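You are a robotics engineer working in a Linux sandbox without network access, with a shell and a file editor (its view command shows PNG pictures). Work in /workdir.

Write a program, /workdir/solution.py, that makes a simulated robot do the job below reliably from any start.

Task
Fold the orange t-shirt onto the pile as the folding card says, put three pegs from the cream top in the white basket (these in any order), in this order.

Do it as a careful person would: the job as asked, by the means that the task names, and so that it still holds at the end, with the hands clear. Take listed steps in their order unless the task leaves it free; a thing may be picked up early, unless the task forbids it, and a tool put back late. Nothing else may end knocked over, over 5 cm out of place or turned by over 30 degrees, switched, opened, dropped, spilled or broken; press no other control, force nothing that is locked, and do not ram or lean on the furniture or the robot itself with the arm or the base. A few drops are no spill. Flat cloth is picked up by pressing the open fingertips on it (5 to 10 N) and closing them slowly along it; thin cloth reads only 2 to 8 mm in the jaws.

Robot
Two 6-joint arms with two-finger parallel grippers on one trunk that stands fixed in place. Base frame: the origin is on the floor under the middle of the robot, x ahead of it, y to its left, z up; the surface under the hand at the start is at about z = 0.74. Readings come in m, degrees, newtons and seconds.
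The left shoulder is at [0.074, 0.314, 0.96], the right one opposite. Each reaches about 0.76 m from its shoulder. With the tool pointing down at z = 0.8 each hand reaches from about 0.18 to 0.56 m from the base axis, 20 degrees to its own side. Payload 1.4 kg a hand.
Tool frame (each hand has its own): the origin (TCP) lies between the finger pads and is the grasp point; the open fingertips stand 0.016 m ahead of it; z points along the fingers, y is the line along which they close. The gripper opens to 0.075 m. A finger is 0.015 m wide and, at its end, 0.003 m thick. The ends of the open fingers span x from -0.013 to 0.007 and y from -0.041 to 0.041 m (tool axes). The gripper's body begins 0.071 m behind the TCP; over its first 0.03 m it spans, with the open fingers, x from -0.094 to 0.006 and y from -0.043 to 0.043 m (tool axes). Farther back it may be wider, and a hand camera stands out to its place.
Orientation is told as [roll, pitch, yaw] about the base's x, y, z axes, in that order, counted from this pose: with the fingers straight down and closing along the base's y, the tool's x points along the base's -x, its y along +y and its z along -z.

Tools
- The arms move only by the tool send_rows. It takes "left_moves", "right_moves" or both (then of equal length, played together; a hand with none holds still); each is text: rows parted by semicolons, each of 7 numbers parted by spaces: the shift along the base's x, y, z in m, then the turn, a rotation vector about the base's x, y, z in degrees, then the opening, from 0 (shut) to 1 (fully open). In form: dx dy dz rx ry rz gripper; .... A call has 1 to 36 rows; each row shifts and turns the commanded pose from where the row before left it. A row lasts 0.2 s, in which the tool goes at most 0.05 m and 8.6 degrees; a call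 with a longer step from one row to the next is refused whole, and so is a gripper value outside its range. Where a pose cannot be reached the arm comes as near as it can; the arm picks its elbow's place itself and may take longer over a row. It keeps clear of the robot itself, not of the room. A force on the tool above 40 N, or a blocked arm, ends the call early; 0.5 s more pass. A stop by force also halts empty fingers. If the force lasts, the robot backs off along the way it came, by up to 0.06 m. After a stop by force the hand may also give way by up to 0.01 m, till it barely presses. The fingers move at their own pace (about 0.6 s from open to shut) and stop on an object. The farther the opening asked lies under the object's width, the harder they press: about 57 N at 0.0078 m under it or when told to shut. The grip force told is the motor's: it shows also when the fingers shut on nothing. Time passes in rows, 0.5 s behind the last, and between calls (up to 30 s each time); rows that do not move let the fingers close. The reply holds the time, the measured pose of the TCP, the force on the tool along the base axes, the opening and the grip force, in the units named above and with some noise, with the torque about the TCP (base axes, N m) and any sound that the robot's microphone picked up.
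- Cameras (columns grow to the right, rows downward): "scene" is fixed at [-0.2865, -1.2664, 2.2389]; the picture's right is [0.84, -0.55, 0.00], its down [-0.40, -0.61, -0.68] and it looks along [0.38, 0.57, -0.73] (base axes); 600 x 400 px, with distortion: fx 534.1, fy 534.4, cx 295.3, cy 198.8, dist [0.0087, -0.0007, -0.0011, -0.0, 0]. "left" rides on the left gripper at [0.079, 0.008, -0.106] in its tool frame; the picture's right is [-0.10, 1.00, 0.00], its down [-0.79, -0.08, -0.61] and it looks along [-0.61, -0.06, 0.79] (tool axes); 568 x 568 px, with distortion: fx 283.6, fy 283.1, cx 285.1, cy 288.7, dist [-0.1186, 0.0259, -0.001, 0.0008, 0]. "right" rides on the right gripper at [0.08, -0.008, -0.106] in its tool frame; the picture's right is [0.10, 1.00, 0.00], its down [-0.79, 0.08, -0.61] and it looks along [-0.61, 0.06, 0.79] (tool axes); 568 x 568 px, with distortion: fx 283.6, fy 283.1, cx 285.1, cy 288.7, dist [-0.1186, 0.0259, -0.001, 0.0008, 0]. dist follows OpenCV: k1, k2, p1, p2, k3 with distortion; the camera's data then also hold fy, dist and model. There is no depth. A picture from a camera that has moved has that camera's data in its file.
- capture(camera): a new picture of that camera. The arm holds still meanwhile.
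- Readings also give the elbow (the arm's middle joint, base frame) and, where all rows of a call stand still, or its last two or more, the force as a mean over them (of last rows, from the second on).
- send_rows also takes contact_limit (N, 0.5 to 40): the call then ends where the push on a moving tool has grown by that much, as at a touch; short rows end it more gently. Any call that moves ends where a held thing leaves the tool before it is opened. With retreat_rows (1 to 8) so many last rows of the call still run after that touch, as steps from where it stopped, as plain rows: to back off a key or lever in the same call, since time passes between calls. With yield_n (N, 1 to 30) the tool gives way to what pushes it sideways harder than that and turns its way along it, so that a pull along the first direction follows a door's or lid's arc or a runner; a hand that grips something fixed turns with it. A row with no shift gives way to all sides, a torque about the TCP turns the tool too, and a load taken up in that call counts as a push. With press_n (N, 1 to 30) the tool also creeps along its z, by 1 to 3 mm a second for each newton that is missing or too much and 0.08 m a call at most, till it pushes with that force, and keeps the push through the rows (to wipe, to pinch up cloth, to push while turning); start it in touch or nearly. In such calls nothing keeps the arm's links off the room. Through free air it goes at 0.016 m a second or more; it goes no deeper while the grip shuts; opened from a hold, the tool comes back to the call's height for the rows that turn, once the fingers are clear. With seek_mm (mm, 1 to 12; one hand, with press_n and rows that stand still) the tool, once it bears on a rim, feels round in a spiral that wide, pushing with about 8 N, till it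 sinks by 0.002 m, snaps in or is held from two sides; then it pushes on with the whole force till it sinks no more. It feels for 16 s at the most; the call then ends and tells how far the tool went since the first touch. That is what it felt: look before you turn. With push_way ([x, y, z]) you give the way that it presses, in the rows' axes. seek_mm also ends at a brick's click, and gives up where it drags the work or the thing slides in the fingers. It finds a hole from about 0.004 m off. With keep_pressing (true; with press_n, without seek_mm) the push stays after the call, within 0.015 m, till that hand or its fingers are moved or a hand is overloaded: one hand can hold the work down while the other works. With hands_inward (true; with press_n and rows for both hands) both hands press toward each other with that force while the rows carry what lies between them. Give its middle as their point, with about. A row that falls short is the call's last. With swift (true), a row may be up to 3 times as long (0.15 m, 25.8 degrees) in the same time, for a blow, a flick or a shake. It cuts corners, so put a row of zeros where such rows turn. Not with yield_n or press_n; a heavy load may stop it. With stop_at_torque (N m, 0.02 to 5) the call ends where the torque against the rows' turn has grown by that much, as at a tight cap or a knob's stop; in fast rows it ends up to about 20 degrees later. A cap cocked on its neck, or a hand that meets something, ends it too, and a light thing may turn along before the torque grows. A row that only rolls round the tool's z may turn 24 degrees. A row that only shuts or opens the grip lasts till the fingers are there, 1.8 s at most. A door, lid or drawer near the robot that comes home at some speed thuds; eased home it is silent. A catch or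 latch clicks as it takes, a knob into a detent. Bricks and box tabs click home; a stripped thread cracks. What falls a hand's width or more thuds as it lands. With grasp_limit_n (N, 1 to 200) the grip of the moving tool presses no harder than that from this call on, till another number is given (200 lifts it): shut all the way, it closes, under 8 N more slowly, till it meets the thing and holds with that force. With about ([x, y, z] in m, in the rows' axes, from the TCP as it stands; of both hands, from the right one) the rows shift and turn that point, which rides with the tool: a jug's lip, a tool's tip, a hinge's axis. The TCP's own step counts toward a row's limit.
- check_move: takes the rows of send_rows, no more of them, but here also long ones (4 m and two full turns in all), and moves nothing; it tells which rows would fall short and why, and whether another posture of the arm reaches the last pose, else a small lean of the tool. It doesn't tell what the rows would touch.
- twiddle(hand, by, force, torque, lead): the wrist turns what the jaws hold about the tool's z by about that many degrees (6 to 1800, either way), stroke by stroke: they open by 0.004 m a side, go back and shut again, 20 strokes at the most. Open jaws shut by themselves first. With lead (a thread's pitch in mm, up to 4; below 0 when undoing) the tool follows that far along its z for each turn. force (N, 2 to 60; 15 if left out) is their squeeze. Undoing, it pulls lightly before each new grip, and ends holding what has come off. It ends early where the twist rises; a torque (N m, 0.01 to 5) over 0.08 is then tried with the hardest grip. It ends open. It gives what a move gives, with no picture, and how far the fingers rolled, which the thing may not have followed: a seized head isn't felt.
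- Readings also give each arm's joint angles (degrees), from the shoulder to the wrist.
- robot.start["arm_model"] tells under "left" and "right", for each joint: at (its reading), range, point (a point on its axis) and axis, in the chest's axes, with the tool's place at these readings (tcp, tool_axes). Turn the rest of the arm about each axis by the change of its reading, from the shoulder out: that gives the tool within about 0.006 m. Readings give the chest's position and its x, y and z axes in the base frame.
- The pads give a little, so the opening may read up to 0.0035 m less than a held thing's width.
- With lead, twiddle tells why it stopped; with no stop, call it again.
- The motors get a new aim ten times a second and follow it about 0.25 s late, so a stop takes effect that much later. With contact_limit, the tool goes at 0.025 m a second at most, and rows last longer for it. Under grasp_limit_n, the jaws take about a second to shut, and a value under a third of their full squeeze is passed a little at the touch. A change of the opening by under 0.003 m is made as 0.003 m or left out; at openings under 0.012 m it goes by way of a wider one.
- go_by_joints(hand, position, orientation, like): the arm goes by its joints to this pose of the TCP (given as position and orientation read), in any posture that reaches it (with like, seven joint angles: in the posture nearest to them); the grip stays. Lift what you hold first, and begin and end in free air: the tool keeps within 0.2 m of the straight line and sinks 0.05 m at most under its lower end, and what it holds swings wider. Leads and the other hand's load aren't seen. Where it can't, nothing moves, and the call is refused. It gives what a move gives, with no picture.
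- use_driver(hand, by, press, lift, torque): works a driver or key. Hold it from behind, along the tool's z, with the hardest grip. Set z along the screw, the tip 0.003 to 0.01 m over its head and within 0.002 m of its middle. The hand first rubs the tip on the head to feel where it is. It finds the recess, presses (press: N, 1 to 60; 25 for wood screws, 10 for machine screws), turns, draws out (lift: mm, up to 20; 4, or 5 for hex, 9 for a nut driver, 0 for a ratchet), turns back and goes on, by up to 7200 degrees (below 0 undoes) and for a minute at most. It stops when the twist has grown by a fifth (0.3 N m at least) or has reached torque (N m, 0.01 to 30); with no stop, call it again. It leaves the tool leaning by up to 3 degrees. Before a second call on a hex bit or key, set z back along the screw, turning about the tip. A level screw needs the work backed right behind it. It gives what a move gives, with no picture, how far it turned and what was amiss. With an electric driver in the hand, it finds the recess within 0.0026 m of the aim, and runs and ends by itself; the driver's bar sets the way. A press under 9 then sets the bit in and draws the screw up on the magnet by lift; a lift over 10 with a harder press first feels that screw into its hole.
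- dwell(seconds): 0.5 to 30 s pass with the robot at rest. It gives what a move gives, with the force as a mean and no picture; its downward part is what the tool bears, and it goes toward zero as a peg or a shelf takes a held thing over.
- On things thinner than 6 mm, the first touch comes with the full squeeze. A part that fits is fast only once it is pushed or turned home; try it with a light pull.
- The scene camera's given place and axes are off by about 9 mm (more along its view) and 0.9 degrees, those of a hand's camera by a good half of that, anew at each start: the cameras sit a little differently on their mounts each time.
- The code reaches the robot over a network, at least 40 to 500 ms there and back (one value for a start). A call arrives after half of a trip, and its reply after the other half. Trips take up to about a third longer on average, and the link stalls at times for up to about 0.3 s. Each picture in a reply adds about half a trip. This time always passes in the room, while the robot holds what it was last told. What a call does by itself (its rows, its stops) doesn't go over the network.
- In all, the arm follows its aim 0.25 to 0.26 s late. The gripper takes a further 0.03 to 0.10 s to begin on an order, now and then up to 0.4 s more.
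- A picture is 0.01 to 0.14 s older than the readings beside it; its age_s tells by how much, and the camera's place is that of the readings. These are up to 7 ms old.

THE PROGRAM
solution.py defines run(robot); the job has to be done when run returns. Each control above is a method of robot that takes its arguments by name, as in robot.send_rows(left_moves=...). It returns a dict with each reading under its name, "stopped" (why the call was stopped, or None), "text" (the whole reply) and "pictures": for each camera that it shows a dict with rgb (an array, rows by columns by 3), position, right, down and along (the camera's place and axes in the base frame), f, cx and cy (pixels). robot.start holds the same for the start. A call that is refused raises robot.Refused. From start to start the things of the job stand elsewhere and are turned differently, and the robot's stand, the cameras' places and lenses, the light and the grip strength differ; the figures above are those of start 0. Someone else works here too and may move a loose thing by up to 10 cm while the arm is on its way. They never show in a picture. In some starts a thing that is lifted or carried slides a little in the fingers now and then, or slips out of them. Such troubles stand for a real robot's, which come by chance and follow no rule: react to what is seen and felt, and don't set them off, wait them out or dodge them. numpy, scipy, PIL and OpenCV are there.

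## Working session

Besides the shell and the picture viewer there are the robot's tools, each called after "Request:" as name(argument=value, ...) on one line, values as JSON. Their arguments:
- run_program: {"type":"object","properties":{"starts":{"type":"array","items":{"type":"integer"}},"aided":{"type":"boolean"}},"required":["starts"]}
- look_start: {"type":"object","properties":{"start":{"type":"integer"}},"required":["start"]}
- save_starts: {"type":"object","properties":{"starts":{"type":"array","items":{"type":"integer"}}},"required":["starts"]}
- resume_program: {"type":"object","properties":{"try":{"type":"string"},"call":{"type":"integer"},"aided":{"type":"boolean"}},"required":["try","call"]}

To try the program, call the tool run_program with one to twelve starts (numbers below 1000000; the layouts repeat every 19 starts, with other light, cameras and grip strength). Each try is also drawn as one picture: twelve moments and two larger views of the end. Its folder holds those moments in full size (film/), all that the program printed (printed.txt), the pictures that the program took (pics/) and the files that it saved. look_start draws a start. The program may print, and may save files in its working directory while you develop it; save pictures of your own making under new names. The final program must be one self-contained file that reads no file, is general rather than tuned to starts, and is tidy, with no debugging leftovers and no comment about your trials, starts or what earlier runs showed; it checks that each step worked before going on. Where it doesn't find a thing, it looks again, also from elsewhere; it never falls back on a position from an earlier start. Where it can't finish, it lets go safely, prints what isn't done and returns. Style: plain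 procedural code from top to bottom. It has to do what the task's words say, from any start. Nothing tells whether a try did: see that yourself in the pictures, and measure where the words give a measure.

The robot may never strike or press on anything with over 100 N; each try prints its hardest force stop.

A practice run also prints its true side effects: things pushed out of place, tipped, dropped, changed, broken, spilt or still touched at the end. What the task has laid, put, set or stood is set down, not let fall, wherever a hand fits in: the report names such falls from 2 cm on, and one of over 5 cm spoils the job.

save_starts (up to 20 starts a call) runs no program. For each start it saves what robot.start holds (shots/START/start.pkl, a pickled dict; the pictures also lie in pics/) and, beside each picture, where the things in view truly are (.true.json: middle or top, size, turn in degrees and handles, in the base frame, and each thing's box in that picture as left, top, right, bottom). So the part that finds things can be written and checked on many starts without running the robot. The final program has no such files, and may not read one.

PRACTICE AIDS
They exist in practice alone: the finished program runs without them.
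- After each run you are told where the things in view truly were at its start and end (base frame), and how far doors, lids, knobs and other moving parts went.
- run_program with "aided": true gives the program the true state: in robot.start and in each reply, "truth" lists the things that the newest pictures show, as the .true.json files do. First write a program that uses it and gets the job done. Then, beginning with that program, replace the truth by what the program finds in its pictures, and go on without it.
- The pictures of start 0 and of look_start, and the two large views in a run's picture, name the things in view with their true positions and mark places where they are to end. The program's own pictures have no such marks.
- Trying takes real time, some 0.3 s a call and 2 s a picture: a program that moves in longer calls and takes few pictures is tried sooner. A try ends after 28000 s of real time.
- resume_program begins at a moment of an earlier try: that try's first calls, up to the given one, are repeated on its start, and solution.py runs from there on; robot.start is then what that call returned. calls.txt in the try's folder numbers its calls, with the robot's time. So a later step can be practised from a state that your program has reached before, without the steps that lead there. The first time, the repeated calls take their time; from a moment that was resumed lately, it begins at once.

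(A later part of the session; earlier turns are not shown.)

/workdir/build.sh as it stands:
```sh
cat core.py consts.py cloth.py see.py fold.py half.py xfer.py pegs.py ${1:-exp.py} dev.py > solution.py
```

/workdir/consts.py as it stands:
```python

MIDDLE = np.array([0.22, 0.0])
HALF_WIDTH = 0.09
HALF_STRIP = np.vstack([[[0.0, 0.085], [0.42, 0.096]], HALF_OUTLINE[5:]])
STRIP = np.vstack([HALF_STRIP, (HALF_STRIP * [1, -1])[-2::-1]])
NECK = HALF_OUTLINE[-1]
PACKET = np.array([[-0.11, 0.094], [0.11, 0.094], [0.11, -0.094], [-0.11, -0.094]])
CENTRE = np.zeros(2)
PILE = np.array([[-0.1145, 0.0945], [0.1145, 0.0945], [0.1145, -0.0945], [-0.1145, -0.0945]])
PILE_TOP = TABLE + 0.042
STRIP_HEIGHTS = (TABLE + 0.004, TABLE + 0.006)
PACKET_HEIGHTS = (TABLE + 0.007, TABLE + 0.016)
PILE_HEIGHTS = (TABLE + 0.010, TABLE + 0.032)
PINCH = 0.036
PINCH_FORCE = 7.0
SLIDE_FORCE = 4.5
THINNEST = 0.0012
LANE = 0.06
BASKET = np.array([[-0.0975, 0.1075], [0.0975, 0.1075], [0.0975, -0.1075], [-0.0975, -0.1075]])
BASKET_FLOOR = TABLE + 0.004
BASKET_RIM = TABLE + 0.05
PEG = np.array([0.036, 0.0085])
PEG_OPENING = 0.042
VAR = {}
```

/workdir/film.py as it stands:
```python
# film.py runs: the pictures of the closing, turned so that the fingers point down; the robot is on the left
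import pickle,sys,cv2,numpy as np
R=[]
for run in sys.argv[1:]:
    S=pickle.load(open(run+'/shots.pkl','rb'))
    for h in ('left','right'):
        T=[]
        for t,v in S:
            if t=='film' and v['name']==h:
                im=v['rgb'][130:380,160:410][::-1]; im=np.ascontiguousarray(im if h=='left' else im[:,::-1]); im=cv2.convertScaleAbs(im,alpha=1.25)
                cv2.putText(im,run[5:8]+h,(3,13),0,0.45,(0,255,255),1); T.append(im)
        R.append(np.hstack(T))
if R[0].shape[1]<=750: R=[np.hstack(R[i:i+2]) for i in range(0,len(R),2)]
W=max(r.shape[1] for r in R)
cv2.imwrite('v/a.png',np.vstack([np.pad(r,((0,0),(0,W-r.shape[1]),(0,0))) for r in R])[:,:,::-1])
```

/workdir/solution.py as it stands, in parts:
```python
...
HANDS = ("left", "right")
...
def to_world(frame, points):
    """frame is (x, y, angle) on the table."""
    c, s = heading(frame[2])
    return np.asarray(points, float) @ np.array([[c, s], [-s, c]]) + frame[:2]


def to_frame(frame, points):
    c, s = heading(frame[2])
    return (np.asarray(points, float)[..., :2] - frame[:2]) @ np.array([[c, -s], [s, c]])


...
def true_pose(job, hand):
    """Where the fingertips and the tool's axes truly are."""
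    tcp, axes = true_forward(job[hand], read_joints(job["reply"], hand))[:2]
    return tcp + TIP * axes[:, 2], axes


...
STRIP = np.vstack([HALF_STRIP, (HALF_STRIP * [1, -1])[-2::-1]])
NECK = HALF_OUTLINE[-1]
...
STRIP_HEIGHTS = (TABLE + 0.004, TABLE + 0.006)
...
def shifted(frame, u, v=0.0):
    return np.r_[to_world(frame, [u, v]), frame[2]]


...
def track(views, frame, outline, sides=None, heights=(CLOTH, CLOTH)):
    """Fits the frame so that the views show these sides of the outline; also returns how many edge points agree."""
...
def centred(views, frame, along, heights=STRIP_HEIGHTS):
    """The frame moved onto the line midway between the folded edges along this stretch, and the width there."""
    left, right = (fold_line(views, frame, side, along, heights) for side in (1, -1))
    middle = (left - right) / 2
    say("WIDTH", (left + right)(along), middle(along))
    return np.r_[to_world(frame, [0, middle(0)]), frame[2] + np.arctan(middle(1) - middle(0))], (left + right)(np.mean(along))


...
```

```bash
cd /workdir; grep -vE '^  #|line' runs/027_start46/say.txt | cut -c1-220; tail -1 runs/027_start46/say.txt; grep '#' runs/027_start46/say.txt | tail -1 | cut -c1-80; python3 film.py runs/027_start46
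```

```text
variant {'short': 0.03, 'fan': 0.25, 'inset': 0.031, 'half trim': 0.6, 'open end': {}, 'behind': 0.028, 'landing': 0.066, 'rest': 0.016, 'stroke': 1.1, 'flip fan': 0.1, 'cloth': True, 'pegs': True, 'from': '026_start46',
WIDTH [0.1874 0.1858] [-0.0009  0.0011]
END 0.06231809209174635 {'left': array([-9.4301, -4.9409, -1.3957]), 'right': array([-15.5167,  -7.7031,  -2.6858])}
above l [-4.5  4.9 -2. ] rot [ 0.4  1.  -0.7] r [-2.4 -5.9 -1.2] rot [-0.2  1.   0.1]
down l [-4.8  2.  -1.5] rot [ 0.9  1.3 -1.1] r [-1.  -2.3 -2.9] rot [-0.6  1.5  0.5]
step 0.042 l [-2.9  1.7 -1.6] rot [ 0.4  1.4 -0.9] r [ 0.3 -2.  -2.8] rot [-0.2  1.7  0.6] [[1.1, 1.2, 6.9], [-0.5, -2.0, 9.9]]
step 0.032 l [-2.3  1.7 -1.5] rot [ 0.3  1.4 -0.8] r [ 1.4 -2.7 -3.4] rot [0.2 2.  0.5] [[-0.5, 0.1, 7.1], [-0.8, -0.9, 8.0]]
step 0.022 l [-1.1  0.7 -1.1] rot [-0.   1.2 -0.7] r [ 2.9 -1.3 -2.7] rot [0.6 1.8 0.4] [[1.5, 1.3, 7.4], [0.1, -0.9, 10.0]]
step 0.013 l [0. 0. 0.] rot [0. 0. 0.] r [0. 0. 0.] rot [0. 0. 0.] [[-0.2, 0.5, 3.8], [-1.3, -1.3, 3.1]]
pinched [0.0041, 0.0065] [54.9, 26.6] l [ 2.4 -1.   0.8] rot [-0.4 -0.3  0.1] r [2.5 3.8 2.1] rot [ 0.5 -0.8 -0.2]
low [0.0041, 0.0062]
low [0.0041, 0.0062]
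  #20 send_rows [] t=245.0 wall=1347 stop=None | l [0.3172, 0.1503, 0.8159] F[-0
```

View /workdir/v/a.png

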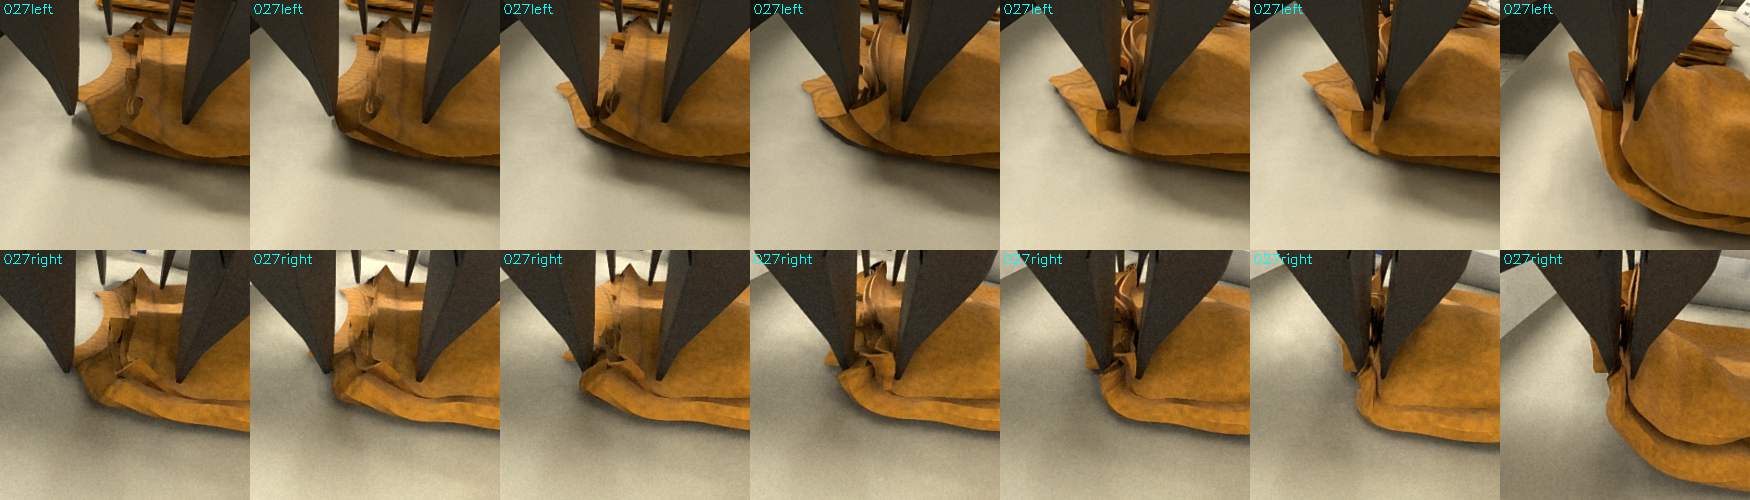

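```bash
cd /workdir && echo '{"from":"026_start46","film":true,"steps":[[0.047,0.042],[0.037,0.032],[0.027,0.022],[0.017]],"advance":0,"ramp":0.16,"roll":0.15,"opening":0.052,"force":7}' > var.json
```

```text
(no output)
```

Request:
resume_program(try="026_start46", call=107, aided=true)

```text
start 46: the program ran to its end; ended at 240 s after 22 calls; force stops 0; side effects: shirt pile was pushed out of place; prize shirt is still touched; picture: runs/028_start46/film.png
truly, at the start (base frame, m): orange t-shirt middle [0.465, 0.008, 0.742], its own corners (two of the hem, then the upper outer ends) [[0.289, 0.233, 0.742], [0.622, 0.247, 0.742], [0.722, -0.096, 0.743], [0.218, -0.117, 0.743]], the middle of its top edge [0.474, -0.194, 0.742], 100% lying open; peg middle [0.415, 0.588, 0.746], turned -40.0 degrees; white basket top [0.421, 0.401, 0.744], turned -86.0 degrees; peg middle [0.446, -0.617, 0.746], turned -135.0 degrees; peg middle [0.249, 0.39, 0.746], turned 150.0 degrees; folded orange t-shirt middle [0.38, -0.346, 0.771], turned -76.0 degrees; folded orange t-shirt middle [0.379, -0.337, 0.75], turned -78.0 degrees; blue scrap tray middle [0.28, -0.61, 0.751], turned -90.0 degrees; white basket middle [0.421, 0.401, 0.765], turned -86.0 degrees; folding card middle [0.7, -0.368, 0.881], turned -91.0 degrees; new wheel middle [0.265, -0.745, 0.75], turned -90.0 degrees
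truly, at the end (base frame, m): orange t-shirt middle [0.373, 0.082, 0.766], its own corners (two of the hem, then the upper outer ends) [[0.293, 0.107, 0.822], [0.291, 0.04, 0.81], [0.339, 0.068, 0.781], [0.357, 0.054, 0.751]], the middle of its top edge [0.287, 0.069, 0.809], 22% lying open; peg middle [0.415, 0.588, 0.746], turned -40.0 degrees; peg middle [0.446, -0.617, 0.746], turned -135.0 degrees; peg middle [0.249, 0.39, 0.746], turned 150.0 degrees; folded orange t-shirt middle [0.364, -0.174, 0.771], turned -82.0 degrees; folded orange t-shirt middle [0.364, -0.17, 0.75], turned -85.0 degrees; white basket middle [0.421, 0.401, 0.765], turned -86.0 degrees
```

```bash
cd /workdir; r=$(ls -d runs/* | tail -1); grep -vE '^  #|line|variant|WIDTH|END|above' $r/say.txt | cut -c1-220; python3 film.py $r
```

```text
down l [-4.5  2.2 -2.3] rot [ 1.1  1.4 -1.1] r [-2.  -2.8 -2. ] rot [-0.9  1.4  0.7]
step 0.042 l [-3.5  3.3 -2.2] rot [ 1.2  1.3 -1.2] r [-4.6 -3.6 -1.7] rot [-2.   1.4  1.3] [[3.5, -0.2, 1.0], [0.9, 0.7, 8.2]]
step 0.032 l [-3.1  2.6 -1.7] rot [ 1.2  1.3 -0.9] r [-6.8 -4.3 -1.5] rot [-2.2  1.6  1.1] [[3.6, 0.4, 2.7], [1.1, 0.3, 9.4]]
step 0.022 l [-3.5  2.9 -2.3] rot [ 1.2  1.1 -1. ] r [-6.9 -5.6 -2.4] rot [-2.   1.8  1. ] [[2.9, 0.1, 2.5], [2.3, -0.2, 9.5]]
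step 0.017 l [-3.3  2.  -1.7] rot [ 0.9  1.1 -0.9] r [-6.9 -5.5 -2.5] rot [-1.7  1.6  0.9] [[2.2, 0.0, 2.8], [0.2, 0.8, 6.7]]
pinched [0.007, 0.0076] [32.8, 15.7] l [-0.7 -1.   0.8] rot [ 0.2  0.5 -0.8] r [-4.7 -4.5 -1.7] rot [-1.2  1.4  0.9]
low [0.0067, 0.007]
```

View /workdir/v/a.png

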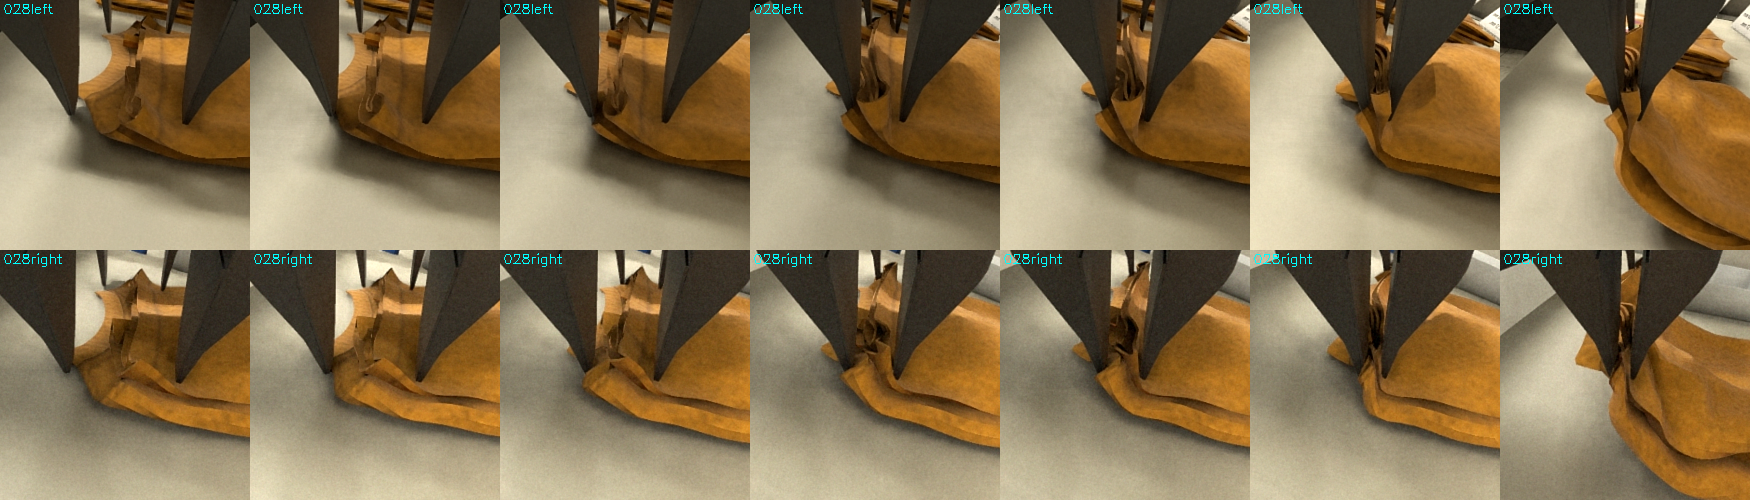

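```bash
cd /workdir && sh build.sh && cat > lat.py <<'E'
import pickle,sys,numpy as np
import solution as s
from solution import *
s.say=lambda *a:None
np.set_printoptions(precision=0,suppress=True,linewidth=220)
collar=np.minimum(STRIP[:,0],np.roll(STRIP[:,0],-1))>0.4
for run in sys.argv[1:]:
    S=pickle.load(open(run+'/shots.pkl','rb')); L=pickle.load(open(run+'/log.pkl','rb'))
    n,job,e=pickle.load(open(run+'/mark_turned.pkl','rb')); strip=e['shirt']; n2=pickle.load(open(run+'/mark_half.pkl','rb'))[0]
    V=[v for t,v in S if t=='turned'][-2:]; U=[v for t,v in S if t=='up']
    P=lambda f:np.r_[to_frame(strip,to_world(f,NECK)),f[2]-strip[2]]*1000
    N=lambda k:1000*to_frame(strip,to_world(job['first'],to_frame(job['true0'],np.array([t for _,_,c in L[:k+1] for t in c.get('truth',[]) if t['name']=='orange t-shirt'][-1]['neck']))))
    k=[i for i in range(n,n2) if L[i][0]=='capture'][-3]
    c0=track(V,strip,STRIP,collar,STRIP_HEIGHTS)[0]; s0=centred(V,strip,(.29,.42))[0]; h0=centred(V,strip,(0,.1))[0]
    c1=track(U,shifted(strip,-.116),STRIP,collar,STRIP_HEIGHTS)[0]; s1=centred(U,c1,(.31,.42))[0]
    job['reply']=L[k-2][2]; up=[1000*to_frame(strip,true_pose(job,h)[0]) for h in HANDS]
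    job['reply']=L[k+1][2] if 'left_width' in L[k+1][2] else L[k+2][2]; dn=[1000*to_frame(strip,true_pose(job,h)[0]) for h in HANDS]
    print(run[5:8],run[-2:],'true',N(n),N(k),N(n2),'collar',P(c0),P(c1),'shoulders',P(s0),P(s1),'hem v %.0f'%(1000*to_frame(strip,to_world(h0,[.03,0]))[1]),'hands',np.mean(up,0),np.mean(dn,0))
E
python3 lat.py runs/025_start{39,55,59,66,81} runs/026_start* | sed -E 's/ +/ /g; s/\[ /[/g; s/\.([] ])/\1/g'; grep -h "^SQUARE\|^BOTH" runs/026_start*/say.txt | sed 's/.*pile/pile/'
```

```text
025 39 true [420 1] [323 -3] [330 -3] collar [413 -3 -6] [312 -1 9] shoulders [427 0 -10] [312 -1 -16] hem v 2 hands [21 1] [282 2]
025 55 true [422 8] [319 4] [334 7] collar [412 7 4] [309 5 5] shoulders [427 -0 -9] [309 -0 1] hem v 1 hands [13 1] [279 -1]
025 59 true [400 37] [319 8] [324 5] collar [397 34 117] [311 12 22] shoulders [408 50 296] [309 19 107] hem v 3 hands [15 2] [281 2]
025 66 true [411 -11] [320 -20] [330 -19] collar [412 -4 15] [312 -15 -16] shoulders [427 4 0] [312 -10 11] hem v 5 hands [16 2] [282 1]
025 81 true [418 -10] [323 -23] [329 -19] collar [411 -5 -7] [312 -18 -12] shoulders [427 1 12] [311 -10 73] hem v 3 hands [20 3] [281 2]
026 25 true [421 -8] [328 -13] [338 -19] collar [414 -2 -31] [317 -8 27] shoulders [427 -0 4] [317 -11 -11] hem v 0 hands [21 -2] [285 -11]
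026 30 true [424 -6] [329 1] [341 0] collar [415 -10 -16] [323 -2 -65] shoulders [426 -3 -23] [324 9 -26] hem v -1 hands [20 1] [291 10]
026 46 true [419 -4] [322 -2] [325 -2] collar [413 -1 -12] [303 -8 21] shoulders [427 -2 -16] [303 -7 -28] hem v 0 hands [17 -1] [272 -6]
026 53 true [418 -13] [317 -6] [337 -0] collar [420 -0 3] [296 -5 25] shoulders [427 0 -4] [296 -4 7] hem v 3 hands [24 4] [269 -3]
026 70 true [424 14] [321 23] [326 24] collar [414 11 1] [309 25 -15] shoulders [426 -6 -62] [307 11 80] hem v -0 hands [18 0] [276 10]
026 71 true [409 7] [329 7] [345 12] collar [400 11 60] [315 16 16] shoulders [425 13 94] [313 25 105] hem v 12 hands [19 14] [280 19]
BOTH [ 2.8894  0.426  36.6046]
pile [ -2.8894  -0.426  -36.6046]
BOTH [-1.8451 -3.7052 11.6688]
pile [  1.8451   3.7052 -11.6688]
BOTH [ 3.6925 -0.209  44.7017]
pile [ -3.6925   0.209  -44.7017]
BOTH [ 0.1156  5.8359 52.9842]
pile [ -0.1156  -5.8359 -52.9842]
BOTH [-2.2689 -4.3703 45.1412]
pile [  2.2689   4.3703 -45.1412]
BOTH [-1.6825 -2.4363 54.0553]
pile [  1.6825   2.4363 -54.0553]
```

```bash
cd /workdir && H=.14 python3 ctop.py v/a.png 6 0.001 packet:right,packet:left runs/026_start* ; cat up3.py | head -20
```

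```text
import sys,pickle,numpy as np
exec(open('core.py').read()+open('consts.py').read()+open('cloth.py').read())
say=lambda *a:None
np.set_printoptions(precision=0,suppress=True,linewidth=200)
T=[]
for r in sys.argv[1:]:
    try: n0,job,e=pickle.load(open(f'{r}/mark_turned.pkl','rb'))
    except: continue
    V=[v for t,v in pickle.load(open(r+'/shots.pkl','rb')) if t=='up']
    if not V: continue
    strip=e['shirt']; collar=np.minimum(STRIP[:,0],np.roll(STRIP[:,0],-1))>0.4
    drawn,ag=track(V,ahead(strip,0.064-.18),STRIP,collar,STRIP_HEIGHTS)
    out=[r,'neck',1000*to_frame(strip,to_world(drawn,NECK)),'ang',round(1000*(drawn[2]-strip[2]))]
    for side in (1,-1):
        uv=edges_facing(V,drawn,side*np.pi/2,STRIP_HEIGHTS,.8); uv=uv[(uv[:,0]>.28)&(uv[:,0]<.42)&(abs(uv[:,1]*side-.09)<.04)]
        p=to_frame(strip,to_world(drawn,uv)) if len(uv) else np.zeros((1,2))
        out+=['n',len(uv),1000*np.percentile(p[:,0],[5,95]),1000*np.percentile(p[:,1],[10,50,90])]
    print(*out)
    G=grid(strip,(0.0,.36),(-.15,.15),.0012)
    for v in V:
```

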